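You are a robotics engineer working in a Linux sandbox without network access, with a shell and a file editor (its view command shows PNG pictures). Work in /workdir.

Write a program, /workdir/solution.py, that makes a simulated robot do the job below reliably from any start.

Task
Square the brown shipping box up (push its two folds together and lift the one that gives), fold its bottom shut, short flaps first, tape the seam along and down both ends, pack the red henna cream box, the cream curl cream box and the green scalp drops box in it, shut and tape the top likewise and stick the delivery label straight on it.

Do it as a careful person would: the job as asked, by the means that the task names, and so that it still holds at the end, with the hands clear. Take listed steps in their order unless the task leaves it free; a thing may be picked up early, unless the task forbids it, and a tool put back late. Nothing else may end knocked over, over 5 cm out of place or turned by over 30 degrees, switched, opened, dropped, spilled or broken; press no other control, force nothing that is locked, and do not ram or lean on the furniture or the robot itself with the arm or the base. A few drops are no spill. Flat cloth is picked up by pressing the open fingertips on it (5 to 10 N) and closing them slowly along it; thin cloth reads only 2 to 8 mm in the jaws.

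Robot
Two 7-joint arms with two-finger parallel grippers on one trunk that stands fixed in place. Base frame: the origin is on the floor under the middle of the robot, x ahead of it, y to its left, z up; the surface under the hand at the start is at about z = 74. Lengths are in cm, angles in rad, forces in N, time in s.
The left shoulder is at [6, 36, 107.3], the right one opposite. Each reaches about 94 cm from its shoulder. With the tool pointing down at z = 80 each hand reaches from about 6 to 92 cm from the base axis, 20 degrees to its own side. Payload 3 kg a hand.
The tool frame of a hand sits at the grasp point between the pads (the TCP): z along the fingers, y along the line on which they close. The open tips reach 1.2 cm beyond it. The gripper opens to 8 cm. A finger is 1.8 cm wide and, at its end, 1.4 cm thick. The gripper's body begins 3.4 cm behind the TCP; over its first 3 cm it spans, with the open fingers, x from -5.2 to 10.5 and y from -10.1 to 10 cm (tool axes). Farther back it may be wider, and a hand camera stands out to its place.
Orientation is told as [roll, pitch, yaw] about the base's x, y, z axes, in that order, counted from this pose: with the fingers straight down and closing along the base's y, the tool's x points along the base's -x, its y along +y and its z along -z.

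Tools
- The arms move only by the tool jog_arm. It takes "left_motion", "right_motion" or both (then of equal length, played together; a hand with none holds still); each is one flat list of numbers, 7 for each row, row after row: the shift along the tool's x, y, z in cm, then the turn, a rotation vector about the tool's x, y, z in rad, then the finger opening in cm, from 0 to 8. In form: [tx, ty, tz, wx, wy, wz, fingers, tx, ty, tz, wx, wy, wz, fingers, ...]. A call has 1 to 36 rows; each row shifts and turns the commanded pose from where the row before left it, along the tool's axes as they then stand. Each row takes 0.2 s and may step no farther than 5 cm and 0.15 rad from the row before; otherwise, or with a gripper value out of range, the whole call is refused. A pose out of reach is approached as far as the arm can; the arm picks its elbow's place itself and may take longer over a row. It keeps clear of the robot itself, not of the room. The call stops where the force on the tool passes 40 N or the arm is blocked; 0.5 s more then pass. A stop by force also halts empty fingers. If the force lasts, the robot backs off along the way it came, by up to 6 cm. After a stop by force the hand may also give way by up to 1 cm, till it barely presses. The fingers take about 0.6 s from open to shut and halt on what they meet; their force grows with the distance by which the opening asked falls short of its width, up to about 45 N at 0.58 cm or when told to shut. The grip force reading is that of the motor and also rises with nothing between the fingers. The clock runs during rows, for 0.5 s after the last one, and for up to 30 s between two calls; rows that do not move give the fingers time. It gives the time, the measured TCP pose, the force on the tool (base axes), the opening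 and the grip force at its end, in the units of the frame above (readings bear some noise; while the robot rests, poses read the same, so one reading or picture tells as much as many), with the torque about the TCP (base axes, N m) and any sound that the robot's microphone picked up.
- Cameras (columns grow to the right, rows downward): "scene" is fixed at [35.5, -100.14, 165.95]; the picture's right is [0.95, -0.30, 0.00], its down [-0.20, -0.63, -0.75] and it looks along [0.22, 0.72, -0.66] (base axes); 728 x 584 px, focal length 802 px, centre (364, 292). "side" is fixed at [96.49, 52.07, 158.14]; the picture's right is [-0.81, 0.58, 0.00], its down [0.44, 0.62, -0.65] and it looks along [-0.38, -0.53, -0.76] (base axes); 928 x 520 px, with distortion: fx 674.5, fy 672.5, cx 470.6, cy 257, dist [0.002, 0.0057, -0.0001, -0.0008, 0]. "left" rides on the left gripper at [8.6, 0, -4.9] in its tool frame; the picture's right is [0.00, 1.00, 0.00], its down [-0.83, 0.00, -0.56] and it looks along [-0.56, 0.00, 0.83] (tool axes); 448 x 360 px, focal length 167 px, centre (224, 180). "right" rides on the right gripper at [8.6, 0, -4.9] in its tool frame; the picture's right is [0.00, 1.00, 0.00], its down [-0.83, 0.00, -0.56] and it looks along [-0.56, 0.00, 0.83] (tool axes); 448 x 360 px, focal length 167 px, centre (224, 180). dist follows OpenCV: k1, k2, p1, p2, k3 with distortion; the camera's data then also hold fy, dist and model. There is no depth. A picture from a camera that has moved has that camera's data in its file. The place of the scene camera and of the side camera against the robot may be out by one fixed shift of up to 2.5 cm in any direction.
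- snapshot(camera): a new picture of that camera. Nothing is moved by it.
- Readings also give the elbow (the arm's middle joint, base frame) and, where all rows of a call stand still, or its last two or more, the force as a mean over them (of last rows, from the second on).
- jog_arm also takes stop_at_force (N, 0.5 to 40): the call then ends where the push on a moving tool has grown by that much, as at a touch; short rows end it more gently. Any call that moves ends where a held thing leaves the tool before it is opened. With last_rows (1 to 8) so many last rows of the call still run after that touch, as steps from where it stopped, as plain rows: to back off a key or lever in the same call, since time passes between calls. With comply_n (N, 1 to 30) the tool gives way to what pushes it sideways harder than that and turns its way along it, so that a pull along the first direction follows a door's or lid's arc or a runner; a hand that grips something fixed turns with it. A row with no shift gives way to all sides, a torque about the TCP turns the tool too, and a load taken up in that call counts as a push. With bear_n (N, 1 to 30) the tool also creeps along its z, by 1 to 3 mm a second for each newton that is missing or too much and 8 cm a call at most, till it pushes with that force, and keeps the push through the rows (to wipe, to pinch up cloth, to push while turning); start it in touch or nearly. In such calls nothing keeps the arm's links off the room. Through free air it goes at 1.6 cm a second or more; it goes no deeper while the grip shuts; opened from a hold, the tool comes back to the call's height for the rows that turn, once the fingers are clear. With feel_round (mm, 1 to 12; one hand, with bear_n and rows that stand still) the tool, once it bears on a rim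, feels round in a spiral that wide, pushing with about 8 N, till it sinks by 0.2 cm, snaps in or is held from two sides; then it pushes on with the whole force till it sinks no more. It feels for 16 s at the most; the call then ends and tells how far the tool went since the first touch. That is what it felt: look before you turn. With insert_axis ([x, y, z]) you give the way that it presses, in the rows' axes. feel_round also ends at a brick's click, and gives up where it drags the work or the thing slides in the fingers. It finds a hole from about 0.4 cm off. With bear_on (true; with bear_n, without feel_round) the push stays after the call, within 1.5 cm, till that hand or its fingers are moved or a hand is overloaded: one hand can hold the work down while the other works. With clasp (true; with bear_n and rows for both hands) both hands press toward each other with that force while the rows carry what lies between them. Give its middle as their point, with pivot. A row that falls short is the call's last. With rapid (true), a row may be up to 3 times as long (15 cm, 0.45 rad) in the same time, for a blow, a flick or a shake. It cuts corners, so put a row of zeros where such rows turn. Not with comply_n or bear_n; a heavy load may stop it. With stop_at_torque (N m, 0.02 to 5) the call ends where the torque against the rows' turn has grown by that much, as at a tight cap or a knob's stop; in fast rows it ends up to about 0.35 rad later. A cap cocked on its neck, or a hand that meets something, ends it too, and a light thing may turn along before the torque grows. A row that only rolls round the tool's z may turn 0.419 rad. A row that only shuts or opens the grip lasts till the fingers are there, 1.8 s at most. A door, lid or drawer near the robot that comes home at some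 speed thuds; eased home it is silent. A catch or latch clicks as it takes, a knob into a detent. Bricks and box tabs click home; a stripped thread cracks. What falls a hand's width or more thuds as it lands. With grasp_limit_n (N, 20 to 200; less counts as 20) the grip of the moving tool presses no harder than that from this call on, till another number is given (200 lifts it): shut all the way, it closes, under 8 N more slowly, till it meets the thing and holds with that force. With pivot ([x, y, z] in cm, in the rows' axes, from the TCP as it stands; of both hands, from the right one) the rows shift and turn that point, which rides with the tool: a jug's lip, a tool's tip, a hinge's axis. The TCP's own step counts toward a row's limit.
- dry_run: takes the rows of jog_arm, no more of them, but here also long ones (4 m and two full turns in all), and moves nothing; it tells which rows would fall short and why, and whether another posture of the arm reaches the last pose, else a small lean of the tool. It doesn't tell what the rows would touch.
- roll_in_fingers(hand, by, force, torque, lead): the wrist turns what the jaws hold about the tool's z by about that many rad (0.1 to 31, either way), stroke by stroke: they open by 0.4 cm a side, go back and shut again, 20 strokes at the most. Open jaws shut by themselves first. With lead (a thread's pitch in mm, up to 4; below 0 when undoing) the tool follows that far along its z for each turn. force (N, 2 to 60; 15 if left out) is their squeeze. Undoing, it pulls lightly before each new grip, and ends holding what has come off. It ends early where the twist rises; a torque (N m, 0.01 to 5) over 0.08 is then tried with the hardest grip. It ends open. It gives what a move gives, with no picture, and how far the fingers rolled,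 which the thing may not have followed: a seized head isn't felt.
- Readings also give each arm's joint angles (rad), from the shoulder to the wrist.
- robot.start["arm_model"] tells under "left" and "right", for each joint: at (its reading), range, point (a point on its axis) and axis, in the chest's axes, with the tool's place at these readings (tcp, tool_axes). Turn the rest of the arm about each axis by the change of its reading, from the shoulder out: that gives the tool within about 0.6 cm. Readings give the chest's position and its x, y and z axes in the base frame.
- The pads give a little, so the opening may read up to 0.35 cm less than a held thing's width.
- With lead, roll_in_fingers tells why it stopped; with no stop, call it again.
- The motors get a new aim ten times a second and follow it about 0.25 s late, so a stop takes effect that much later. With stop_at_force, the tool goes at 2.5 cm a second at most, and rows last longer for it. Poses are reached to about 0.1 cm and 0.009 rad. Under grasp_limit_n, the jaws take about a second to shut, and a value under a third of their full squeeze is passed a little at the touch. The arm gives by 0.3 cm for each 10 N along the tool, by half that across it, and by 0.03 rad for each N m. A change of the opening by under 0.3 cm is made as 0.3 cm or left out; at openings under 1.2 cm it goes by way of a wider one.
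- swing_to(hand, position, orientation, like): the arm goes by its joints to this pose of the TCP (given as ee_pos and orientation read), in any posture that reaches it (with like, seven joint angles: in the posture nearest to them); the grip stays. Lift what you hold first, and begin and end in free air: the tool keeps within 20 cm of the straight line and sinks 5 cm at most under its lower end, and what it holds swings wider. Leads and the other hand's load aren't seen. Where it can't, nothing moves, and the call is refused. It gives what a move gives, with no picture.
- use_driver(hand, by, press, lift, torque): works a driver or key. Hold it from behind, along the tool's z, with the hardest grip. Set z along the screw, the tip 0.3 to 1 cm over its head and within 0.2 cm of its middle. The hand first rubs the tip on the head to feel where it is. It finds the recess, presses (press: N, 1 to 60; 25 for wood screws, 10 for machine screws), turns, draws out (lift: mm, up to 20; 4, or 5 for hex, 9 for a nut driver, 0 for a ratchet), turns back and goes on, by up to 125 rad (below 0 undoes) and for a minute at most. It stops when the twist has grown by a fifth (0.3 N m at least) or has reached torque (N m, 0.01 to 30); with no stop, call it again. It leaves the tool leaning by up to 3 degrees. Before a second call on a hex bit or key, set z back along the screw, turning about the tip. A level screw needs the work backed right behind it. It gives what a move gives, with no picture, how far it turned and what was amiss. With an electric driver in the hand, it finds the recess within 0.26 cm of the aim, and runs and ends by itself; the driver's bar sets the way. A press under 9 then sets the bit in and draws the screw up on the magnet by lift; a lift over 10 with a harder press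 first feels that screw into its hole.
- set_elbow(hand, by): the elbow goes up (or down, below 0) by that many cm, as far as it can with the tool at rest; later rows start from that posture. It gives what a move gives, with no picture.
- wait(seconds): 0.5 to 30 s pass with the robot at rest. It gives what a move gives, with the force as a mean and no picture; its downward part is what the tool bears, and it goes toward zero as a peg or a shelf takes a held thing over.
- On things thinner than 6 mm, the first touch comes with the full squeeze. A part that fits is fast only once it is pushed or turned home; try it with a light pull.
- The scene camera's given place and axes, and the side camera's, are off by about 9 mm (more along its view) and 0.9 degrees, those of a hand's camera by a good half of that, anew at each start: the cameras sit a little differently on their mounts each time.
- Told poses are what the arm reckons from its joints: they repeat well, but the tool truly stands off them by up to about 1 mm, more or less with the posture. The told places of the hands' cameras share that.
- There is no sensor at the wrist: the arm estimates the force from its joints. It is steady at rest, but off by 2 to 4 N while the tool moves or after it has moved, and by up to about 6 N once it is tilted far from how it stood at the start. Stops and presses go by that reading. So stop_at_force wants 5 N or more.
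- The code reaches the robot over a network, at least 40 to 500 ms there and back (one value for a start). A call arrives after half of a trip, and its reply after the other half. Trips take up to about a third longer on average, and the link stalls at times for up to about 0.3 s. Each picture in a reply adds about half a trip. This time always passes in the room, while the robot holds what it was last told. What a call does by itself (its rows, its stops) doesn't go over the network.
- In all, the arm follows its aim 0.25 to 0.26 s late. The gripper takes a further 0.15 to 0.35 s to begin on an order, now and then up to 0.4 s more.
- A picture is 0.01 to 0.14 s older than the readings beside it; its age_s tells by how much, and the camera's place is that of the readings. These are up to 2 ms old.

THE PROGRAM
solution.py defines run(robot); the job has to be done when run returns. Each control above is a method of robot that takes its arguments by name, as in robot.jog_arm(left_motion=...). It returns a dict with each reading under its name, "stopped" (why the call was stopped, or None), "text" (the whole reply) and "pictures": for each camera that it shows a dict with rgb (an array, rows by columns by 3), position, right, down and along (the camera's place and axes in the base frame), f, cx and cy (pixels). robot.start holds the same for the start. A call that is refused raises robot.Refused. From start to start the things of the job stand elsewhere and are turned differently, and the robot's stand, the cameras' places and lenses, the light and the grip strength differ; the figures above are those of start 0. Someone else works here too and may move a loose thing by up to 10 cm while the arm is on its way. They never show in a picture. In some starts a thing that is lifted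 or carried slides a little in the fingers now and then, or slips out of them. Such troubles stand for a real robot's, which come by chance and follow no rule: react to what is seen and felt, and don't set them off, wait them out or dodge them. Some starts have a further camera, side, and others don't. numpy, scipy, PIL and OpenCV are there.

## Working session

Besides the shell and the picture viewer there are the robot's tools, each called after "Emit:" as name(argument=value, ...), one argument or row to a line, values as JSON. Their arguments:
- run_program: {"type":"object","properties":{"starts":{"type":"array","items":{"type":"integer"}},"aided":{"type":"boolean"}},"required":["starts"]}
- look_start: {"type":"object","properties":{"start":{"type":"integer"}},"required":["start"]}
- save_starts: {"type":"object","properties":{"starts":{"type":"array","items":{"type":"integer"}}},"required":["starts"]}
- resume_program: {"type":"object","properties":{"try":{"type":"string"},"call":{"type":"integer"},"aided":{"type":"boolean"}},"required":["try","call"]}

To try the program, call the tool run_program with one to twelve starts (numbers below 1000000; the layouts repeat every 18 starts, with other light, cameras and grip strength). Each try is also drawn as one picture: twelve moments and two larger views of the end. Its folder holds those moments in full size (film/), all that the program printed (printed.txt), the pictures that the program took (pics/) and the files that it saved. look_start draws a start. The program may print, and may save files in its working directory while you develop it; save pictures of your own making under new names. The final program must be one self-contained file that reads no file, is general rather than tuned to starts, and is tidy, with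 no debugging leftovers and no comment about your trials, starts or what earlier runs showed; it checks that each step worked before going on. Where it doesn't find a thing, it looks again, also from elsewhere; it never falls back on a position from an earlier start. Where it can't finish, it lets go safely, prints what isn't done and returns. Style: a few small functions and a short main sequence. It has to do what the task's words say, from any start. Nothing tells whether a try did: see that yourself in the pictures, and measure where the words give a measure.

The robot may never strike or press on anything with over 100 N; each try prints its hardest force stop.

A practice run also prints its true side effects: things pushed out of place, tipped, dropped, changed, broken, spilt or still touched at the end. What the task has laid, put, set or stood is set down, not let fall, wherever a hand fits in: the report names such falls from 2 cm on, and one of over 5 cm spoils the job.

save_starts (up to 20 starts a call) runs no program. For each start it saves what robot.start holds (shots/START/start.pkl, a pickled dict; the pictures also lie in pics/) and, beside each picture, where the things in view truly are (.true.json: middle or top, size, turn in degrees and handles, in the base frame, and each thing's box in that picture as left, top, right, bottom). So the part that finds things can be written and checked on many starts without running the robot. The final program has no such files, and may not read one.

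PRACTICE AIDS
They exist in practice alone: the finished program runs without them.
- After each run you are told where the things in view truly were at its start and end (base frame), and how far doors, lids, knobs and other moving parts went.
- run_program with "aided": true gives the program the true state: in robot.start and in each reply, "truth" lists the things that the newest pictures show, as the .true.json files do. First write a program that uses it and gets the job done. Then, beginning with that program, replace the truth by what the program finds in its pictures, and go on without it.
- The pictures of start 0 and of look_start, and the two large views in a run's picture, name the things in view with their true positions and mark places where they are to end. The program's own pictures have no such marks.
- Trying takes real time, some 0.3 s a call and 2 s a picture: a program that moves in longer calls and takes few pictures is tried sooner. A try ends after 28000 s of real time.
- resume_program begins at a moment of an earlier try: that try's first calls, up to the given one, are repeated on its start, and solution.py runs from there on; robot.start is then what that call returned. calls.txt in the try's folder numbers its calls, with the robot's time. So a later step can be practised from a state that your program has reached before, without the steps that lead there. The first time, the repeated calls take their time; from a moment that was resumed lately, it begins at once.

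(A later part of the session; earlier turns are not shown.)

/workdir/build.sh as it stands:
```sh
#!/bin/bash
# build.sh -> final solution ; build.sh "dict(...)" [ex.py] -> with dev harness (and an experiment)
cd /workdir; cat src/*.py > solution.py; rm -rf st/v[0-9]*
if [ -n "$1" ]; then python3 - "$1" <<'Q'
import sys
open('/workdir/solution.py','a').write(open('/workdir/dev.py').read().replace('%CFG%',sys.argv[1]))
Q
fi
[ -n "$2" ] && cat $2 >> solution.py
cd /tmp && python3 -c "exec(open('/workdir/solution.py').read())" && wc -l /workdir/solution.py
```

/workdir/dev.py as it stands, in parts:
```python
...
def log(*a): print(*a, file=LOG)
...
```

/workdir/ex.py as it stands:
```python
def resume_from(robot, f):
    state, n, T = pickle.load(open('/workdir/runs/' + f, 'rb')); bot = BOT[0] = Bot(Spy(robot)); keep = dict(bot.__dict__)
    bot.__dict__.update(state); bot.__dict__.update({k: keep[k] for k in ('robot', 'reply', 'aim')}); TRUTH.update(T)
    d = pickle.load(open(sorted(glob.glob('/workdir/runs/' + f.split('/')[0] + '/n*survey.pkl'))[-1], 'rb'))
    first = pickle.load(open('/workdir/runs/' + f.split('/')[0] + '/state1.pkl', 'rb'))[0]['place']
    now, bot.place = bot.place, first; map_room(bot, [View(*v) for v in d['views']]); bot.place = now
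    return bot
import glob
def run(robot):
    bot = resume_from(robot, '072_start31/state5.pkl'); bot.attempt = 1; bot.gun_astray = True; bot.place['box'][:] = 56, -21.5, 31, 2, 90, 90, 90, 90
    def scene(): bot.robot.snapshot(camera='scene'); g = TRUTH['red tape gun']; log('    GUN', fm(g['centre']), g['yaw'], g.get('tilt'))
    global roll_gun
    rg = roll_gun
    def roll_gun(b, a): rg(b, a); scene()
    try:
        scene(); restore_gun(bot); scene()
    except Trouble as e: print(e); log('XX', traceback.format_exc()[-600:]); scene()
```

```bash
cd /workdir; ./build.sh "dict()"; cat > sm.sh <<'E'
#!/bin/bash
# sm.sh RUN : summary per start
for d in /workdir/runs/$1_*; do echo "--- $(basename $d) $(grep -m1 -o 'g2.2/[0-9]*' $d/log.txt) $(grep '^==' $d/log.txt | awk '{printf "%s:%s ",$2,$(NF-2)}')"
grep -n "^XX\|leant\|passed its limit\|out of reach\|    label\|    packed\|    taped\|blocked\|crack\|tear" $d/log.txt | grep -v "^[0-9]*:XX.*passed its" | sed 's/ jog_.*!!/ !!/; s/go:[0-9]* <- //; s/approached as far as the arm can//; s/ || .*//; s/rip //g; s/(the readings.*//' | cut -d: -f2- | cut -c1-${2:-150} | awk '/^    packed/{printf "P %s %s %.2f | ",$2,$3,$4; p=1; next} {if(p) print ""; p=0; print}'; done
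E
chmod +x sm.sh
```

```text
1484 /workdir/solution.py
```

Emit:
run_program(
  starts=[54,58,59,61,63,65,69,70],
  aided=true,
)

```text
start 54: the program ran to its end; ended at 811 s after 424 calls; force stops 2, the hardest at 49 N; side effects: none; picture: runs/082_start54/film.png
truly, at the start (base frame, cm): red henna cream box middle [56.9, 7.7, 75.8], turned -102.0 degrees; brown shipping box inside top [58.0, -8.7, 82.8], turned -175.0 degrees; cream curl cream box middle [54.7, 16.5, 75.9], turned -81.0 degrees; green scalp drops box middle [60.2, 32.4, 75.8], turned 177.0 degrees; delivery label middle [75.4, 3.5, 81.5], turned -58.0 degrees; brown shipping box left top flap middle [62.6, -21.8, 74.9], turned to 0.0 degrees (shut 90.0, open 0.0); brown shipping box left wall middle [61.9, -12.9, 74.9], turned to 2.0 degrees (shut 90.0, open 0.0); brown shipping box front top flap middle [59.2, -22.5, 74.2], turned to 0.0 degrees (shut 90.0, open 0.0); brown shipping box left bottom flap middle [61.2, -3.9, 74.9], turned to 0.0 degrees (shut 90.0, open 0.0); brown shipping box front bottom flap middle [57.6, -3.8, 74.2], turned to 0.0 degrees (shut 90.0, open 0.0); brown shipping box back top flap middle [42.2, -23.9, 75.2], turned to 0.0 degrees (shut 90.0, open 0.0); brown shipping box back wall middle [41.5, -14.5, 75.2], turned to 178.0 degrees (shut 90.0, open 0.0); label feeder middle [77.6, 4.8, 77.7], turned -58.0 degrees; brown shipping box back bottom flap middle [40.7, -5.1, 75.2], turned to 0.0 degrees (shut 90.0, open 0.0); brown shipping box right top flap middle [38.7, -23.7, 74.5], turned to -0.0 degrees (shut 90.0, open 0.0); brown shipping box right wall middle [37.9, -14.8, 74.5], turned to 2.0 degrees (shut 90.0, open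 0.0)
truly, at the end (base frame, cm): brown shipping box middle [50.6, -29.4, 79.2], turned 160.0 degrees; red henna cream box middle [53.5, -20.8, 80.1], turned 161.0 degrees; brown shipping box inside top [53.6, -21.3, 74.8], turned 160.0 degrees; cream curl cream box middle [55.7, -22.1, 76.5], turned 159.0 degrees; delivery label middle [52.2, -25.3, 84.5], turned -110.0 degrees; brown shipping box front top flap middle [52.1, -25.4, 84.3], turned to 90.2 degrees (shut 90.0, open 0.0); brown shipping box left top flap middle [60.8, -24.0, 83.9], turned to 89.9 degrees (shut 90.0, open 0.0); brown shipping box right top flap middle [46.1, -18.5, 83.9], turned to 89.9 degrees (shut 90.0, open 0.0); red tape gun middle [67.1, -59.7, 76.9], turned 2.0 degrees; brown shipping box back top flap middle [54.9, -17.1, 84.3], turned to 90.2 degrees (shut 90.0, open 0.0); brown shipping box left wall middle [64.9, -25.4, 79.2], turned to 89.2 degrees (shut 90.0, open 0.0); brown shipping box front bottom flap middle [52.1, -25.4, 74.2], turned to 90.0 degrees (shut 90.0, open 0.0); brown shipping box right wall middle [42.0, -17.1, 79.2], turned to 89.2 degrees (shut 90.0, open 0.0); brown shipping box left bottom flap middle [60.8, -24.0, 74.5], turned to 89.7 degrees (shut 90.0, open 0.0); brown shipping box right bottom flap middle [46.1, -18.5, 74.5], turned to 89.7 degrees (shut 90.0, open 0.0)
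truly, parts that move: brown shipping box left top flap turns from 90 (shut) to 0 (open) degrees: 0 at the start, -1.5 to 146.4 on the way, 89.9 at the end; brown shipping box left wall turns from 90 (shut) to 0 (open) degrees: 2 at the start, 2 to 100 on the way, 89.2 at the end; brown shipping box front top flap turns from 90 (shut) to 0 (open) degrees: 0 at the start, -0.1 to 90.3 on the way, 90.2 at the end; brown shipping box left bottom flap turns from 90 (shut) to 0 (open) degrees: 0 at the start, 0 to 145.5 on the way, 89.7 at the end; brown shipping box front bottom flap turns from 90 (shut) to 0 (open) degrees: 0 at the start, -4 to 90.3 on the way, 90 at the end; brown shipping box back top flap turns from 90 (shut) to 0 (open) degrees: 0 at the start, 0 to 90.3 on the way, 90.2 at the end; brown shipping box back wall turns from 90 (shut) to 0 (open) degrees: 178 at the start, 80 to 178 on the way, 90.8 at the end; brown shipping box back bottom flap turns from 90 (shut) to 0 (open) degrees: 0 at the start, -8.5 to 90.3 on the way, 90 at the end
step 2 call 56 trouble: stopped in row 6 (right hand): the force on the tool passed its limit at 40 N (the readings are from after the stop); the commanded pose is now the measured one
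step 2 call 70 trouble: stopped in row 2 (right hand): the force on the tool passed its limit at 49 N (the readings are from after the stop); the commanded pose is now the measured one
done 424 810.7

start 58: the program ran to its end; ended at 821 s after 413 calls; force stops 0; side effects: none; picture: runs/082_start58/film.png
truly, at the start (base frame, cm): brown shipping box middle [52.5, -19.5, 74.2], turned -83.0 degrees; red henna cream box middle [68.3, -2.9, 75.8], turned -109.0 degrees; brown shipping box inside top [48.1, -20.1, 82.8], turned -83.0 degrees; cream curl cream box middle [67.8, 8.6, 75.9], turned -68.0 degrees; green scalp drops box middle [67.1, 22.6, 75.8], turned -128.0 degrees; delivery label middle [82.6, -3.8, 81.5], turned -72.0 degrees; brown shipping box back wall middle [54.7, -36.4, 75.2], turned to 178.0 degrees (shut 90.0, open 0.0); brown shipping box back bottom flap middle [45.4, -37.5, 75.2], turned to 0.0 degrees (shut 90.0, open 0.0); brown shipping box right wall middle [55.1, -39.9, 74.5], turned to 2.0 degrees (shut 90.0, open 0.0); brown shipping box right bottom flap middle [46.2, -41.0, 74.5], turned to -0.0 degrees (shut 90.0, open 0.0); brown shipping box back top flap middle [64.0, -35.2, 75.2], turned to 0.0 degrees (shut 90.0, open 0.0); brown shipping box right top flap middle [64.0, -38.7, 74.5], turned to -0.0 degrees (shut 90.0, open 0.0); brown shipping box front bottom flap middle [43.2, -20.7, 74.2], turned to 0.0 degrees (shut 90.0, open 0.0); brown shipping box left wall middle [52.1, -16.0, 74.9], turned to 2.0 degrees (shut 90.0, open 0.0); brown shipping box left bottom flap middle [43.2, -17.1, 74.9], turned to 0.0 degrees (shut 90.0, open 0.0); brown shipping box front top flap middle [61.8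, -18.3, 74.2], turned to 0.0 degrees (shut 90.0, open 0.0)
truly, at the end (base frame, cm): brown shipping box middle [51.8, -25.4, 79.2], turned -161.0 degrees; red henna cream box middle [48.8, -17.1, 80.1], turned -160.0 degrees; brown shipping box inside top [49.0, -17.1, 74.8], turned -161.0 degrees; cream curl cream box middle [50.9, -16.1, 76.5], turned 19.0 degrees; green scalp drops box middle [45.6, -18.0, 76.5], turned -162.0 degrees; delivery label middle [50.1, -20.7, 84.5], turned -71.0 degrees; brown shipping box front top flap middle [50.4, -21.3, 84.3], turned to 90.2 degrees (shut 90.0, open 0.0); red tape gun middle [60.1, -62.9, 76.9], turned 18.0 degrees; brown shipping box right top flap middle [41.3, -19.7, 83.9], turned to 89.9 degrees (shut 90.0, open 0.0); brown shipping box right wall middle [37.3, -21.2, 79.2], turned to 88.5 degrees (shut 90.0, open 0.0); brown shipping box left top flap middle [56.3, -14.7, 83.9], turned to 89.9 degrees (shut 90.0, open 0.0); brown shipping box back top flap middle [47.2, -13.1, 84.3], turned to 90.2 degrees (shut 90.0, open 0.0); brown shipping box front bottom flap middle [50.4, -21.3, 74.2], turned to 90.0 degrees (shut 90.0, open 0.0); brown shipping box right bottom flap middle [41.3, -19.7, 74.5], turned to 89.7 degrees (shut 90.0, open 0.0); brown shipping box back wall middle [45.8, -9.1, 79.2], turned to 91.5 degrees (shut 90.0, open 0.0)
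truly, parts that move: brown shipping box back wall turns from 90 (shut) to 0 (open) degrees: 178 at the start, 80.1 to 178 on the way, 91.5 at the end; brown shipping box back bottom flap turns from 90 (shut) to 0 (open) degrees: 0 at the start, -8.6 to 90.4 on the way, 90 at the end; brown shipping box right wall turns from 90 (shut) to 0 (open) degrees: 2 at the start, 2 to 99.9 on the way, 88.5 at the end; brown shipping box right bottom flap turns from 90 (shut) to 0 (open) degrees: -0 at the start, -0 to 145.7 on the way, 89.7 at the end; brown shipping box back top flap turns from 90 (shut) to 0 (open) degrees: 0 at the start, -1.9 to 90.3 on the way, 90.2 at the end; brown shipping box right top flap turns from 90 (shut) to 0 (open) degrees: -0 at the start, -0 to 147.5 on the way, 89.9 at the end; brown shipping box front bottom flap turns from 90 (shut) to 0 (open) degrees: 0 at the start, -4.4 to 90.3 on the way, 90 at the end; brown shipping box left wall turns from 90 (shut) to 0 (open) degrees: 2 at the start, 2 to 99.9 on the way, 88.5 at the end
done 413 821.0

start 59: the program ran to its end; ended at 861 s after 450 calls; force stops 0; side effects: none; picture: runs/082_start59/film.png
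truly, at the start (base frame, cm): brown shipping box middle [61.1, -17.3, 74.2], turned -90.0 degrees; red henna cream box middle [50.0, 9.5, 75.8], turned 6.0 degrees; brown shipping box inside top [56.6, -17.3, 82.8], turned -90.0 degrees; cream curl cream box middle [69.6, 15.2, 75.9], turned 118.0 degrees; green scalp drops box middle [64.3, 30.7, 75.8], turned 115.0 degrees; delivery label middle [85.9, 1.9, 81.5], turned -88.0 degrees; brown shipping box left bottom flap middle [52.0, -13.9, 74.9], turned to 0.0 degrees (shut 90.0, open 0.0); brown shipping box left wall middle [61.0, -13.8, 74.9], turned to 2.0 degrees (shut 90.0, open 0.0); brown shipping box front bottom flap middle [51.7, -17.4, 74.2], turned to 0.0 degrees (shut 90.0, open 0.0); brown shipping box left top flap middle [70.0, -13.7, 74.9], turned to 0.0 degrees (shut 90.0, open 0.0); brown shipping box front top flap middle [70.5, -17.2, 74.2], turned to 0.0 degrees (shut 90.0, open 0.0); brown shipping box back bottom flap middle [51.8, -34.4, 75.2], turned to 0.0 degrees (shut 90.0, open 0.0); brown shipping box back wall middle [61.2, -34.3, 75.2], turned to 178.0 degrees (shut 90.0, open 0.0); brown shipping box right bottom flap middle [52.2, -37.9, 74.5], turned to -0.0 degrees (shut 90.0, open 0.0); brown shipping box right wall middle [61.2, -37.8, 74.5], turned to 2.0 degrees (shut 90.0, open 0.0); brown shipping box back top flap middle [70.6, -34.2, 75.2], turned to 0.0 degrees (shut 90.0, open 0.0)
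truly, at the end (base frame, cm): brown shipping box middle [58.2, -23.3, 79.2], turned -151.0 degrees; red henna cream box middle [53.8, -15.8, 80.1], turned 30.0 degrees; brown shipping box inside top [54.0, -15.7, 74.8], turned -151.0 degrees; cream curl cream box middle [55.9, -14.6, 76.5], turned -152.0 degrees; green scalp drops box middle [51.3, -17.3, 76.4], turned -150.0 degrees; delivery label middle [55.7, -19.7, 84.5], turned -61.0 degrees; brown shipping box right top flap middle [46.8, -19.5, 83.9], turned to 90.0 degrees (shut 90.0, open 0.0); brown shipping box front top flap middle [56.1, -19.5, 84.3], turned to 90.2 degrees (shut 90.0, open 0.0); brown shipping box right wall middle [43.1, -21.7, 79.2], turned to 88.1 degrees (shut 90.0, open 0.0); brown shipping box back top flap middle [51.4, -12.1, 84.3], turned to 90.2 degrees (shut 90.0, open 0.0); brown shipping box back wall middle [49.3, -8.3, 79.2], turned to 91.9 degrees (shut 90.0, open 0.0); brown shipping box front bottom flap middle [56.1, -19.5, 74.2], turned to 90.0 degrees (shut 90.0, open 0.0); brown shipping box left top flap middle [60.7, -12.1, 83.9], turned to 90.0 degrees (shut 90.0, open 0.0)
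truly, parts that move: brown shipping box left bottom flap turns from 90 (shut) to 0 (open) degrees: 0 at the start, 0 to 148 on the way, 89.7 at the end; brown shipping box left wall turns from 90 (shut) to 0 (open) degrees: 2 at the start, 2 to 98.6 on the way, 88.1 at the end; brown shipping box front bottom flap turns from 90 (shut) to 0 (open) degrees: 0 at the start, -4.4 to 90.3 on the way, 90 at the end; brown shipping box left top flap turns from 90 (shut) to 0 (open) degrees: 0 at the start, -1.1 to 147.3 on the way, 90 at the end; brown shipping box front top flap turns from 90 (shut) to 0 (open) degrees: 0 at the start, -0.5 to 90.3 on the way, 90.2 at the end; brown shipping box back bottom flap turns from 90 (shut) to 0 (open) degrees: 0 at the start, -7.1 to 90.3 on the way, 90 at the end; brown shipping box back wall turns from 90 (shut) to 0 (open) degrees: 178 at the start, 81.4 to 178 on the way, 91.9 at the end; brown shipping box right bottom flap turns from 90 (shut) to 0 (open) degrees: -0 at the start, -0 to 145.8 on the way, 89.7 at the end
step 1 call 28 trouble: the red slipped out of the hand
step 8 call 259 trouble: the cream slipped out of the hand
done 450 860.9

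start 61: the program ran to its end; ended at 963 s after 469 calls; force stops 0; side effects: none; picture: runs/082_start61/film.png
truly, at the start (base frame, cm): brown shipping box middle [58.0, -11.7, 74.2], turned -120.0 degrees; red henna cream box middle [53.9, 8.2, 75.8], turned 96.0 degrees; brown shipping box inside top [54.2, -9.5, 82.8], turned -120.0 degrees; cream curl cream box middle [59.2, 17.8, 75.9], turned -92.0 degrees; green scalp drops box middle [68.5, 31.5, 75.8], turned 96.0 degrees; delivery label middle [73.6, 16.7, 81.5], turned -66.0 degrees; brown shipping box back wall middle [49.6, -26.4, 75.2], turned to 178.0 degrees (shut 90.0, open 0.0); brown shipping box left wall middle [59.8, -8.6, 74.9], turned to 2.0 degrees (shut 90.0, open 0.0); brown shipping box back bottom flap middle [41.4, -21.7, 75.2], turned to 0.0 degrees (shut 90.0, open 0.0); brown shipping box front bottom flap middle [49.9, -7.0, 74.2], turned to 0.0 degrees (shut 90.0, open 0.0); brown shipping box left bottom flap middle [52.0, -4.2, 74.9], turned to 0.0 degrees (shut 90.0, open 0.0); brown shipping box back top flap middle [57.7, -31.1, 75.2], turned to 0.0 degrees (shut 90.0, open 0.0); brown shipping box front top flap middle [66.2, -16.3, 74.2], turned to 0.0 degrees (shut 90.0, open 0.0); brown shipping box right wall middle [47.8, -29.5, 74.5], turned to 2.0 degrees (shut 90.0, open 0.0); brown shipping box left top flap middle [67.6, -13.1, 74.9], turned to 0.0 degrees (shut 90.0, open 0.0); brown shipping box right bottom flap middle [40.0, -25.0, 74.5], turned to -0.0 degrees (shut 90.0, open 0.0)
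truly, at the end (base frame, cm): brown shipping box middle [58.7, -23.1, 79.2], turned -151.0 degrees; red henna cream box middle [54.2, -15.6, 80.1], turned 30.0 degrees; brown shipping box inside top [54.5, -15.5, 74.8], turned -151.0 degrees; cream curl cream box middle [56.1, -14.4, 76.5], turned -151.0 degrees; green scalp drops box middle [51.5, -17.3, 76.5], turned 30.0 degrees; delivery label middle [56.7, -19.1, 84.5], turned -61.0 degrees; red tape gun middle [56.2, -56.8, 76.9], turned 30.0 degrees; brown shipping box right top flap middle [47.3, -19.4, 83.9], turned to 90.0 degrees (shut 90.0, open 0.0); brown shipping box front top flap middle [56.6, -19.3, 84.3], turned to 90.2 degrees (shut 90.0, open 0.0); brown shipping box right wall middle [43.6, -21.6, 79.2], turned to 87.7 degrees (shut 90.0, open 0.0); label feeder middle [76.0, 17.9, 77.7], turned -66.0 degrees; brown shipping box back top flap middle [51.8, -12.0, 84.3], turned to 90.2 degrees (shut 90.0, open 0.0); brown shipping box back wall middle [49.7, -8.3, 79.2], turned to 92.3 degrees (shut 90.0, open 0.0)
truly, parts that move: brown shipping box back wall turns from 90 (shut) to 0 (open) degrees: 178 at the start, 81.9 to 178 on the way, 92.3 at the end; brown shipping box left wall turns from 90 (shut) to 0 (open) degrees: 2 at the start, 2 to 98.1 on the way, 87.7 at the end; brown shipping box back bottom flap turns from 90 (shut) to 0 (open) degrees: 0 at the start, -6.5 to 90.5 on the way, 90 at the end; brown shipping box front bottom flap turns from 90 (shut) to 0 (open) degrees: 0 at the start, -4.5 to 90.5 on the way, 90 at the end; brown shipping box left bottom flap turns from 90 (shut) to 0 (open) degrees: 0 at the start, 0 to 147.7 on the way, 89.7 at the end; brown shipping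 box back top flap turns from 90 (shut) to 0 (open) degrees: 0 at the start, -0.5 to 90.3 on the way, 90.2 at the end; brown shipping box front top flap turns from 90 (shut) to 0 (open) degrees: 0 at the start, -0.2 to 90.3 on the way, 90.2 at the end; brown shipping box right wall turns from 90 (shut) to 0 (open) degrees: 2 at the start, 2 to 98.1 on the way, 87.7 at the end
step 7 call 209 trouble: the green slipped out of the hand
step 9 call 303 trouble: the red slipped out of the hand
done 469 962.9

start 63: the program ran to its end; ended at 265 s after 118 calls; force stops 3, the hardest at 47 N; side effects: none; picture: runs/082_start63/film.png
truly, at the start (base frame, cm): brown shipping box middle [71.3, -13.0, 74.2], turned -119.0 degrees; red henna cream box middle [57.2, 6.6, 75.8], turned 89.0 degrees; brown shipping box inside top [67.4, -10.9, 82.8], turned -119.0 degrees; cream curl cream box middle [58.1, 18.9, 75.9], turned -94.0 degrees; green scalp drops box middle [55.3, 30.1, 75.8], turned -72.0 degrees; delivery label middle [78.4, 14.7, 81.5], turned -72.0 degrees; brown shipping box back bottom flap middle [54.9, -23.4, 75.2], turned to 0.0 degrees (shut 90.0, open 0.0); brown shipping box right bottom flap middle [53.5, -26.6, 74.5], turned to -0.0 degrees (shut 90.0, open 0.0); brown shipping box back wall middle [63.1, -27.9, 75.2], turned to 178.0 degrees (shut 90.0, open 0.0); brown shipping box right wall middle [61.4, -31.0, 74.5], turned to 2.0 degrees (shut 90.0, open 0.0); brown shipping box front bottom flap middle [63.1, -8.5, 74.2], turned to 0.0 degrees (shut 90.0, open 0.0); brown shipping box left bottom flap middle [65.1, -5.6, 74.9], turned to 0.0 degrees (shut 90.0, open 0.0); brown shipping box back top flap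 middle [71.3, -32.4, 75.2], turned to 0.0 degrees (shut 90.0, open 0.0); brown shipping box left wall middle [73.0, -10.0, 74.9], turned to 2.0 degrees (shut 90.0, open 0.0); brown shipping box right top flap middle [69.2, -35.3, 74.5], turned to -0.0 degrees (shut 90.0, open 0.0); label feeder middle [80.8, 15.5, 77.7], turned -72.0 degrees
truly, at the end (base frame, cm): brown shipping box middle [60.7, 4.9, 74.2], turned -96.0 degrees; red henna cream box middle [41.6, 17.8, 75.8], turned -30.0 degrees; brown shipping box inside top [56.3, 5.4, 82.9], turned -96.0 degrees; cream curl cream box middle [59.0, 23.6, 75.9], turned -97.0 degrees; green scalp drops box middle [55.3, 30.1, 75.8], turned -72.0 degrees; delivery label middle [78.7, 14.9, 81.5], turned -75.0 degrees; brown shipping box left bottom flap middle [52.4, 11.6, 80.2], turned to 3.3 degrees (shut 90.0, open 0.0); brown shipping box left wall middle [61.4, 10.8, 80.3], turned to 42.7 degrees (shut 90.0, open 0.0); brown shipping box back bottom flap middle [50.1, -6.5, 86.1], turned to 1.6 degrees (shut 90.0, open 0.0); brown shipping box left top flap middle [70.3, 9.8, 80.2], turned to 0.4 degrees (shut 90.0, open 0.0); brown shipping box front bottom flap middle [51.4, 6.0, 74.2], turned to -0.8 degrees (shut 90.0, open 0.0); brown shipping box back wall middle [59.4, -7.5, 86.1], turned to 137.3 degrees (shut 90.0, open 0.0); red tape gun middle [72.5, -48.9, 76.9], turned 33.0 degrees
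truly, parts that move: brown shipping box back bottom flap turns from 90 (shut) to 0 (open) degrees: 0 at the start, -0.5 to 2.4 on the way, 1.6 at the end; brown shipping box right bottom flap turns from 90 (shut) to 0 (open) degrees: -0 at the start, -0 to 0.4 on the way, 0.3 at the end; brown shipping box back wall turns from 90 (shut) to 0 (open) degrees: 178 at the start, 81.1 to 178 on the way, 137.3 at the end; brown shipping box right wall turns from 90 (shut) to 0 (open) degrees: 2 at the start, 2 to 98.9 on the way, 42.7 at the end; brown shipping box front bottom flap turns from 90 (shut) to 0 (open) degrees: 0 at the start, -1.5 to 0.3 on the way, -0.8 at the end; brown shipping box left bottom flap turns from 90 (shut) to 0 (open) degrees: 0 at the start, 0 to 6.5 on the way, 3.3 at the end; brown shipping box back top flap turns from 90 (shut) to 0 (open) degrees: 0 at the start, 0 to 0.5 on the way, 0.5 at the end; brown shipping box left wall turns from 90 (shut) to 0 (open) degrees: 2 at the start, 2 to 98.9 on the way, 42.7 at the end
step 2 call 59 trouble: stopped in row 11 (right hand): the force on the tool passed its limit at 40 N (the readings are from after the stop); the commanded pose is now the measured one
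step 2 call 73 trouble: stopped in row 6 (right hand): the force on the tool passed its limit at 47 N (the readings are from after the stop); the commanded pose is now the measured one
step 2 call 86 trouble: stopped in row 18 (left hand): the arm was blocked (forearm on something outside); the commanded pose is now the measured one
step 2 call 99 trouble: stopped in row 19 (left hand): the arm was blocked (forearm on something outside); the commanded pose is now the measured one
step 2 call 113 trouble: stopped in row 5 (right hand): the force on the tool passed its limit at 44 N (the readings are from after the stop); the commanded pose is now the measured one
FAILED 2 squaring up call 118

start 65: the program ran to its end; ended at 1609 s after 725 calls; force stops 3, the hardest at 44 N; side effects: none; picture: runs/082_start65/film.png
truly, at the start (base frame, cm): brown shipping box middle [53.9, -17.8, 74.2], turned -80.0 degrees; red henna cream box middle [54.9, 1.4, 75.8], turned -98.0 degrees; brown shipping box inside top [49.5, -18.6, 82.8], turned -80.0 degrees; cream curl cream box middle [54.3, 10.4, 75.9], turned -87.0 degrees; green scalp drops box middle [60.0, 20.0, 75.8], turned -96.0 degrees; delivery label middle [74.9, 15.3, 81.5], turned -121.0 degrees; brown shipping box front bottom flap middle [44.6, -19.4, 74.2], turned to 0.0 degrees (shut 90.0, open 0.0); brown shipping box left bottom flap middle [44.4, -15.9, 74.9], turned to 0.0 degrees (shut 90.0, open 0.0); brown shipping box left wall middle [53.3, -14.3, 74.9], turned to 2.0 degrees (shut 90.0, open 0.0); brown shipping box back wall middle [56.8, -34.5, 75.2], turned to 178.0 degrees (shut 90.0, open 0.0); brown shipping box back bottom flap middle [47.6, -36.2, 75.2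], turned to 0.0 degrees (shut 90.0, open 0.0); brown shipping box right bottom flap middle [48.6, -39.6, 74.5], turned to -0.0 degrees (shut 90.0, open 0.0); brown shipping box right wall middle [57.5, -38.0, 74.5], turned to 2.0 degrees (shut 90.0, open 0.0); brown shipping box front top flap middle [63.1, -16.2, 74.2], turned to 0.0 degrees (shut 90.0, open 0.0); brown shipping box left top flap middle [62.1, -12.8, 74.9], turned to 0.0 degrees (shut 90.0, open 0.0); label feeder middle [77.2, 14.0, 77.7], turned -121.0 degrees
truly, at the end (base frame, cm): brown shipping box middle [58.3, -23.8, 79.2], turned -151.0 degrees; red henna cream box middle [53.8, -16.3, 80.1], turned -149.0 degrees; brown shipping box inside top [54.1, -16.2, 74.8], turned -151.0 degrees; cream curl cream box middle [55.7, -15.5, 76.5], turned -151.0 degrees; green scalp drops box middle [51.1, -18.1, 76.5], turned -149.0 degrees; delivery label middle [55.7, -19.8, 84.5], turned -61.0 degrees; brown shipping box right top flap middle [46.9, -20.1, 83.9], turned to 90.0 degrees (shut 90.0, open 0.0); brown shipping box front top flap middle [56.2, -20.0, 84.3], turned to 90.2 degrees (shut 90.0, open 0.0); brown shipping box right wall middle [43.2, -22.3, 79.2], turned to 88.0 degrees (shut 90.0, open 0.0); red tape gun middle [73.6, -55.1, 76.9], turned 2.0 degrees; brown shipping box back top flap middle [51.4, -12.7, 84.3], turned to 90.2 degrees (shut 90.0, open 0.0); brown shipping box right bottom flap middle [46.9, -20.1, 74.5], turned to 89.7 degrees (shut 90.0, open 0.0); label feeder middle [77.2, 14.0, 77.7], turned -121.0 degrees; brown shipping box back wall middle [49.3, -8.9, 79.2], turned to 92.0 degrees (shut 90.0, open 0.0); brown shipping box left top flap middle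 [60.8, -12.7, 83.9], turned to 90.0 degrees (shut 90.0, open 0.0); brown shipping box front bottom flap middle [56.2, -20.0, 74.2], turned to 90.0 degrees (shut 90.0, open 0.0)
truly, parts that move: brown shipping box front bottom flap turns from 90 (shut) to 0 (open) degrees: 0 at the start, -4.4 to 90.5 on the way, 90 at the end; brown shipping box left bottom flap turns from 90 (shut) to 0 (open) degrees: 0 at the start, 0 to 146.5 on the way, 89.7 at the end; brown shipping box left wall turns from 90 (shut) to 0 (open) degrees: 2 at the start, 2 to 99.7 on the way, 88 at the end; brown shipping box back wall turns from 90 (shut) to 0 (open) degrees: 178 at the start, 80.3 to 178 on the way, 92 at the end; brown shipping box back bottom flap turns from 90 (shut) to 0 (open) degrees: 0 at the start, -8.2 to 90.5 on the way, 90 at the end; brown shipping box right bottom flap turns from 90 (shut) to 0 (open) degrees: -0 at the start, -0 to 147 on the way, 89.7 at the end; brown shipping box right wall turns from 90 (shut) to 0 (open) degrees: 2 at the start, 2 to 99.7 on the way, 88 at the end; brown shipping box front top flap turns from 90 (shut) to 0 (open) degrees: 0 at the start, 0 to 90.3 on the way, 90.2 at the end
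step 5 call 152 trouble: stopped in row 26 (right hand): the force on the tool passed its limit at 42 N (the readings are from after the stop); the commanded pose is now the measured one
step 7 call 267 trouble: the green slipped out of the hand
step 7 call 307 trouble: the green slipped out of the hand
step 8 call 370 trouble: the cream slipped out of the hand
step 11 call 501 trouble: stopped in row 25 (right hand): the force on the tool passed its limit at 42 N (the readings are from after the stop); the commanded pose is now the measured one
step 11 call 539 trouble: the gun slipped out of the hand
step 11 call 616 trouble: stopped in row 26 (right hand): the force on the tool passed its limit at 44 N (the readings are from after the stop); the commanded pose is now the measured one
done 725 1609.2

start 69: the program ran to its end; ended at 859 s after 445 calls; force stops 0; side effects: none; picture: runs/082_start69/film.png
truly, at the start (base frame, cm): brown shipping box middle [63.2, -19.5, 74.2], turned -98.0 degrees; red henna cream box middle [52.0, -0.8, 75.8], turned -88.0 degrees; brown shipping box inside top [58.7, -18.9, 82.8], turned -98.0 degrees; cream curl cream box middle [67.0, 8.3, 75.9], turned 34.0 degrees; green scalp drops box middle [47.3, 20.4, 75.8], turned 57.0 degrees; delivery label middle [79.7, -2.1, 81.5], turned -88.0 degrees; brown shipping box back wall middle [60.7, -36.4, 75.2], turned to 178.0 degrees (shut 90.0, open 0.0); brown shipping box back top flap middle [70.0, -37.7, 75.2], turned to 0.0 degrees (shut 90.0, open 0.0); brown shipping box left wall middle [63.7, -16.1, 74.9], turned to 2.0 degrees (shut 90.0, open 0.0); brown shipping box front top flap middle [72.4, -20.9, 74.2], turned to 0.0 degrees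 (shut 90.0, open 0.0); brown shipping box back bottom flap middle [51.5, -35.0, 75.2], turned to 0.0 degrees (shut 90.0, open 0.0); brown shipping box right wall middle [60.2, -39.9, 74.5], turned to 2.0 degrees (shut 90.0, open 0.0); brown shipping box left top flap middle [72.6, -17.3, 74.9], turned to 0.0 degrees (shut 90.0, open 0.0); brown shipping box front bottom flap middle [53.9, -18.2, 74.2], turned to 0.0 degrees (shut 90.0, open 0.0); brown shipping box right top flap middle [69.1, -41.1, 74.5], turned to -0.0 degrees (shut 90.0, open 0.0); brown shipping box left bottom flap middle [54.8, -14.8, 74.9], turned to 0.0 degrees (shut 90.0, open 0.0)
truly, at the end (base frame, cm): brown shipping box middle [53.3, -27.8, 79.2], turned 180.0 degrees; red henna cream box middle [52.9, -19.0, 80.1], turned -178.0 degrees; brown shipping box inside top [53.3, -19.1, 74.8], turned 180.0 degrees; cream curl cream box middle [55.3, -19.2, 76.5], turned 1.0 degrees; delivery label middle [52.9, -23.0, 84.5], turned -91.0 degrees; brown shipping box front top flap middle [53.3, -23.5, 84.3], turned to 90.2 degrees (shut 90.0, open 0.0); brown shipping box right top flap middle [45.2, -18.9, 83.9], turned to 89.9 degrees (shut 90.0, open 0.0); brown shipping box left top flap middle [60.9, -19.3, 83.9], turned to 89.9 degrees (shut 90.0, open 0.0); brown shipping box back top flap middle [52.8, -14.7, 84.3], turned to 90.2 degrees (shut 90.0, open 0.0); brown shipping box right wall middle [40.8, -19.0, 79.2], turned to 88.0 degrees (shut 90.0, open 0.0); brown shipping box front bottom flap middle [53.3, -23.5, 74.2], turned to 90.0 degrees (shut 90.0, open 0.0); brown shipping box left wall middle [65.2, -19.2, 79.2], turned to 88.0 degrees (shut 90.0, open 0.0); brown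 shipping box right bottom flap middle [45.2, -18.9, 74.5], turned to 89.7 degrees (shut 90.0, open 0.0); red tape gun middle [71.2, -67.9, 76.9], turned 1.0 degrees
truly, parts that move: brown shipping box back wall turns from 90 (shut) to 0 (open) degrees: 178 at the start, 80.9 to 178 on the way, 92 at the end; brown shipping box back top flap turns from 90 (shut) to 0 (open) degrees: 0 at the start, -0.1 to 90.3 on the way, 90.2 at the end; brown shipping box left wall turns from 90 (shut) to 0 (open) degrees: 2 at the start, 2 to 99.1 on the way, 88 at the end; brown shipping box front top flap turns from 90 (shut) to 0 (open) degrees: 0 at the start, 0 to 90.3 on the way, 90.2 at the end; brown shipping box back bottom flap turns from 90 (shut) to 0 (open) degrees: 0 at the start, -7.2 to 90.5 on the way, 90 at the end; brown shipping box right wall turns from 90 (shut) to 0 (open) degrees: 2 at the start, 2 to 99.1 on the way, 88 at the end; brown shipping box left top flap turns from 90 (shut) to 0 (open) degrees: 0 at the start, 0 to 147.1 on the way, 89.9 at the end; brown shipping box front bottom flap turns from 90 (shut) to 0 (open) degrees: 0 at the start, -4.2 to 90.4 on the way, 90 at the end
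step 1 call 45 trouble: the red slipped out of the hand
done 445 858.5

start 70: the program ran to its end; ended at 806 s after 414 calls; force stops 0; side effects: none; picture: runs/082_start70/film.png
truly, at the start (base frame, cm): brown shipping box middle [67.2, -32.0, 74.2], turned -72.0 degrees; red henna cream box middle [61.1, -10.6, 75.8], turned -95.0 degrees; brown shipping box inside top [63.0, -33.4, 82.8], turned -72.0 degrees; cream curl cream box middle [57.1, 3.3, 75.9], turned -81.0 degrees; green scalp drops box middle [77.8, 7.4, 75.8], turned -11.0 degrees; delivery label middle [86.2, -8.2, 81.5], turned -78.0 degrees; brown shipping box left bottom flap middle [57.6, -31.5, 74.9], turned to 0.0 degrees (shut 90.0, open 0.0); brown shipping box front bottom flap middle [58.3, -34.9, 74.2], turned to 0.0 degrees (shut 90.0, open 0.0); brown shipping box left wall middle [66.1, -28.6, 74.9], turned to 2.0 degrees (shut 90.0, open 0.0); brown shipping box back bottom flap middle [63.6, -51.1, 75.2], turned to 0.0 degrees (shut 90.0, open 0.0); brown shipping box right bottom flap middle [65.1, -54.3, 74.5], turned to -0.0 degrees (shut 90.0, open 0.0); brown shipping box back wall middle [72.5, -48.1, 75.2], turned to 178.0 degrees (shut 90.0, open 0.0); brown shipping box left top flap middle [74.6, -25.8, 74.9], turned to 0.0 degrees (shut 90.0, open 0.0); brown shipping box front top flap middle [76.1, -29.0, 74.2], turned to 0.0 degrees (shut 90.0, open 0.0)
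truly, at the end (base frame, cm): brown shipping box middle [53.4, -25.5, 79.2], turned -166.0 degrees; red henna cream box middle [51.3, -16.8, 80.1], turned -165.0 degrees; brown shipping box inside top [51.3, -17.1, 74.8], turned -166.0 degrees; cream curl cream box middle [53.4, -16.3, 76.5], turned -168.0 degrees; green scalp drops box middle [48.0, -17.7, 76.5], turned 14.0 degrees; delivery label middle [52.5, -21.2, 84.5], turned -75.0 degrees; brown shipping box front top flap middle [52.4, -21.3, 84.3], turned to 90.2 degrees (shut 90.0, open 0.0); brown shipping box right top flap middle [43.5, -19.0, 83.9], turned to 89.9 degrees (shut 90.0, open 0.0); brown shipping box right wall middle [39.4, -20.1, 79.2], turned to 89.1 degrees (shut 90.0, open 0.0); brown shipping box left top flap middle [58.8, -15.2, 83.9], turned to 89.9 degrees (shut 90.0, open 0.0); brown shipping box back top flap middle [50.0, -12.9, 84.3], turned to 90.2 degrees (shut 90.0, open 0.0); brown shipping box front bottom flap middle [52.4, -21.3, 74.2], turned to 90.0 degrees (shut 90.0, open 0.0); red tape gun middle [66.9, -70.0, 76.9], turned -8.0 degrees; brown shipping box back wall middle [48.9, -8.7, 79.2], turned to 90.9 degrees (shut 90.0, open 0.0); brown shipping box right bottom flap middle [43.5, -19.0, 74.5], turned to 89.7 degrees (shut 90.0, open 0.0)
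truly, parts that move: brown shipping box left bottom flap turns from 90 (shut) to 0 (open) degrees: 0 at the start, 0 to 146.3 on the way, 89.7 at the end; brown shipping box front bottom flap turns from 90 (shut) to 0 (open) degrees: 0 at the start, -4.1 to 90.4 on the way, 90 at the end; brown shipping box left wall turns from 90 (shut) to 0 (open) degrees: 2 at the start, 2 to 99.7 on the way, 89.1 at the end; brown shipping box back bottom flap turns from 90 (shut) to 0 (open) degrees: 0 at the start, -8.4 to 90.4 on the way, 90 at the end; brown shipping box right bottom flap turns from 90 (shut) to 0 (open) degrees: -0 at the start, -0 to 146.2 on the way, 89.7 at the end; brown shipping box back wall turns from 90 (shut) to 0 (open) degrees: 178 at the start, 80.3 to 178 on the way, 90.9 at the end; brown shipping box left top flap turns from 90 (shut) to 0 (open) degrees: 0 at the start, -1.2 to 148 on the way, 89.9 at the end; brown shipping box front top flap turns from 90 (shut) to 0 (open) degrees: 0 at the start, 0 to 90.3 on the way, 90.2 at the end
done 414 805.7
```

```bash
cd /workdir; ./sm.sh 082
```

```text
--- 082_start54 g2.2/33 0:0 1:15 2:44 3:93 4:105 5:127 6:180 7:211 8:245 9:274 10:300 11:322 12:375 13:420 
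#56 square_up:889 !! the left forearm leant on something, up to 5 N stopped in row 6 (right hand): F passed its limit at 40 N 
#70 square_up:889 !! stopped in row 2 (right hand): F passed its limit at 49 N 
    taped True True snap
P -3.1,0 89.6 1.00 | P 1.8,-0.1 89.5 0.95 | P -0.3,0.3 89.6 0.82 | 
    taped True True snap snap
    label -0.2,-4.2 -0.5 1.0
--- 082_start58 g2.2/29 0:0 1:15 2:72 3:93 4:105 5:127 6:180 7:211 8:237 9:263 10:289 11:311 12:364 13:409 
    taped True True snap
P -2.9,0.2 90.2 0.91 | P 2.0,0.2 90.4 0.98 | P -0.1,0 90.5 0.79 | 
    taped True True snap snap snap
    label -0.1,-3.9 -0.9 1.0
--- 082_start59 g2.2/41 0:0 1:15 2:77 3:98 4:110 5:133 6:186 7:217 8:243 9:308 10:334 11:356 12:409 13:446 
XX set_aside:826 <- make_room:845 Trouble('the red slipped out of the hand')
    taped True True thud snap
P -2.8,-0.2 90.8 0.91 | 
XX pack_carton:1236 <- <lambda>:1352 Trouble('the cream slipped out of the hand')
P 2.0,0.3 88.8 0.29 | P 1.9,-0.1 89.4 0.91 | P -0.2,-0.1 89.8 0.80 | 
    taped True True thud snap thud snap
    label -0.8,-4.4 -1.0 1.0
--- 082_start61 g2.2/35 0:0 1:15 2:44 3:65 4:77 5:100 6:153 7:184 8:263 9:289 10:352 11:375 12:428 13:465 
#57 square_up:890 !! the left wrist leant on something, up to 6 N
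#58 square_up:891 !! the left wrist leant on something, up to 7 N
    taped True True snap
XX pick:812 <- pack_carton:1232 <- <lambda>:1352 Trouble('the green slipped out of the hand')
P -3.1,0 90.0 0.00 | P -3.0,0 90.7 1.00 | P 1.6,0.2 89.4 0.92 | 
XX pick:812 <- pack_carton:1232 <- <lambda>:1352 Trouble('the red slipped out of the hand')
P 2.3,-0.5 89.3 0.37 | P -0.1,0.1 89.3 0.85 | 
    taped True True snap snap snap
    label -0.1,-4.3 -0.3 1.0
--- 082_start63  0:0 1:15 2:44 
#59 square_up:892 !! stopped in row 11 (right hand): F passed its limit at 40 N 
#72 square_up:887 !! the left forearm leant on something, up to 25 N
#73 square_up:889 !! the left forearm leant on something, up to 25 N stopped in row 6 (right hand): F passed its limit at 47 N 
#75 let_go:1330 !! the left forearm leant on something, up to 8 N
#86 square_up:887 !! the left forearm leant on something, up to 41 N hardest press of base, trunk or arm so far: 41 N stopped in row 18 (left hand): t
XX both:176 <- square_up:887 Trouble('stopped in row 18 (left hand): the arm was blocked (forearm on something outside); the commanded pose is now the
#88 let_go:1330 !! the left forearm leant on something, up to 8 N
#99 square_up:887 !! the left forearm leant on something, up to 41 N stopped in row 19 (left hand): the arm was blocked (forearm on something outside)
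XX both:176 <- square_up:887 Trouble('stopped in row 19 (left hand): the arm was blocked (forearm on something outside); the commanded pose is now the
#101 let_go:1330 !! the left forearm leant on something, up to 11 N
#112 square_up:887 !! the left forearm leant on something, up to 36 N
#113 square_up:889 !! the left forearm leant on something, up to 36 N stopped in row 5 (right hand): F passed its limit at 44 N 
#115 let_go:1330 !! the left forearm leant on something, up to 8 N
--- 082_start65 g2.2/44 0:0 1:15 2:61 3:82 4:94 5:118 6:220 7:251 8:356 9:419 10:445 11:467 12:684 13:721 
#152 run_gun:1160 !! heard: rip, rip, stopped in row 26 (right hand): F passed its limit at 42 N 
    taped False True snap
    taped True True snap snap
XX pack_carton:1236 <- <lambda>:1352 Trouble('the green slipped out of the hand')
P -3.1,0 90.0 0.00 | 
XX pack_carton:1237 <- <lambda>:1352 Trouble('the green slipped out of the hand')
P -3.1,0 90.0 0.00 | P -3.0,-0.2 90.8 1.00 | 
XX pick:812 <- pack_carton:1232 <- <lambda>:1352 Trouble('the cream slipped out of the hand')
P 2.1,0.3 88.4 0.31 | P 1.5,-0.2 89.6 0.96 | P -0.1,0 90.4 0.83 | 
#501 run_gun:1160 !! heard: rip, rip, stopped in row 25 (right hand): F passed its limit at 42 N 
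    taped False True snap snap thud thud snap
XX take_gun:1074 <- tape:1172 Trouble('the gun slipped out of the hand')
    taped False True snap snap thud thud snap
#616 run_gun:1160 !! heard: rip, rip, stopped in row 26 (right hand): F passed its limit at 44 N 
    taped False True snap snap thud thud snap snap
    taped True True snap snap thud thud snap snap snap
    label -0.1,-4.0 -0.1 1.0
--- 082_start69 g2.2/42 0:0 1:15 2:94 3:115 4:127 5:151 6:204 7:235 8:269 9:295 10:321 11:343 12:396 13:441 
XX set_aside:826 <- make_room:845 Trouble('the red slipped out of the hand')
    taped True True thud snap
P -3.1,-0.1 89.3 1.00 | P 1.6,-0.2 90.7 0.94 | P -0.3,-0.1 90.3 0.88 | 
    taped True True thud snap snap
    label -0.3,-4.0 -0.4 1.0
--- 082_start70 g2.2/37 0:0 1:15 2:61 3:82 4:94 5:117 6:170 7:201 8:238 9:264 10:290 11:312 12:365 13:410 
    taped True True snap
P -3.2,0 89.9 0.91 | P 1.6,0 88.5 0.98 | P -0.2,0 90.3 0.76 | 
    taped True True snap snap
    label 0.1,-4.3 0.5 1.0
```

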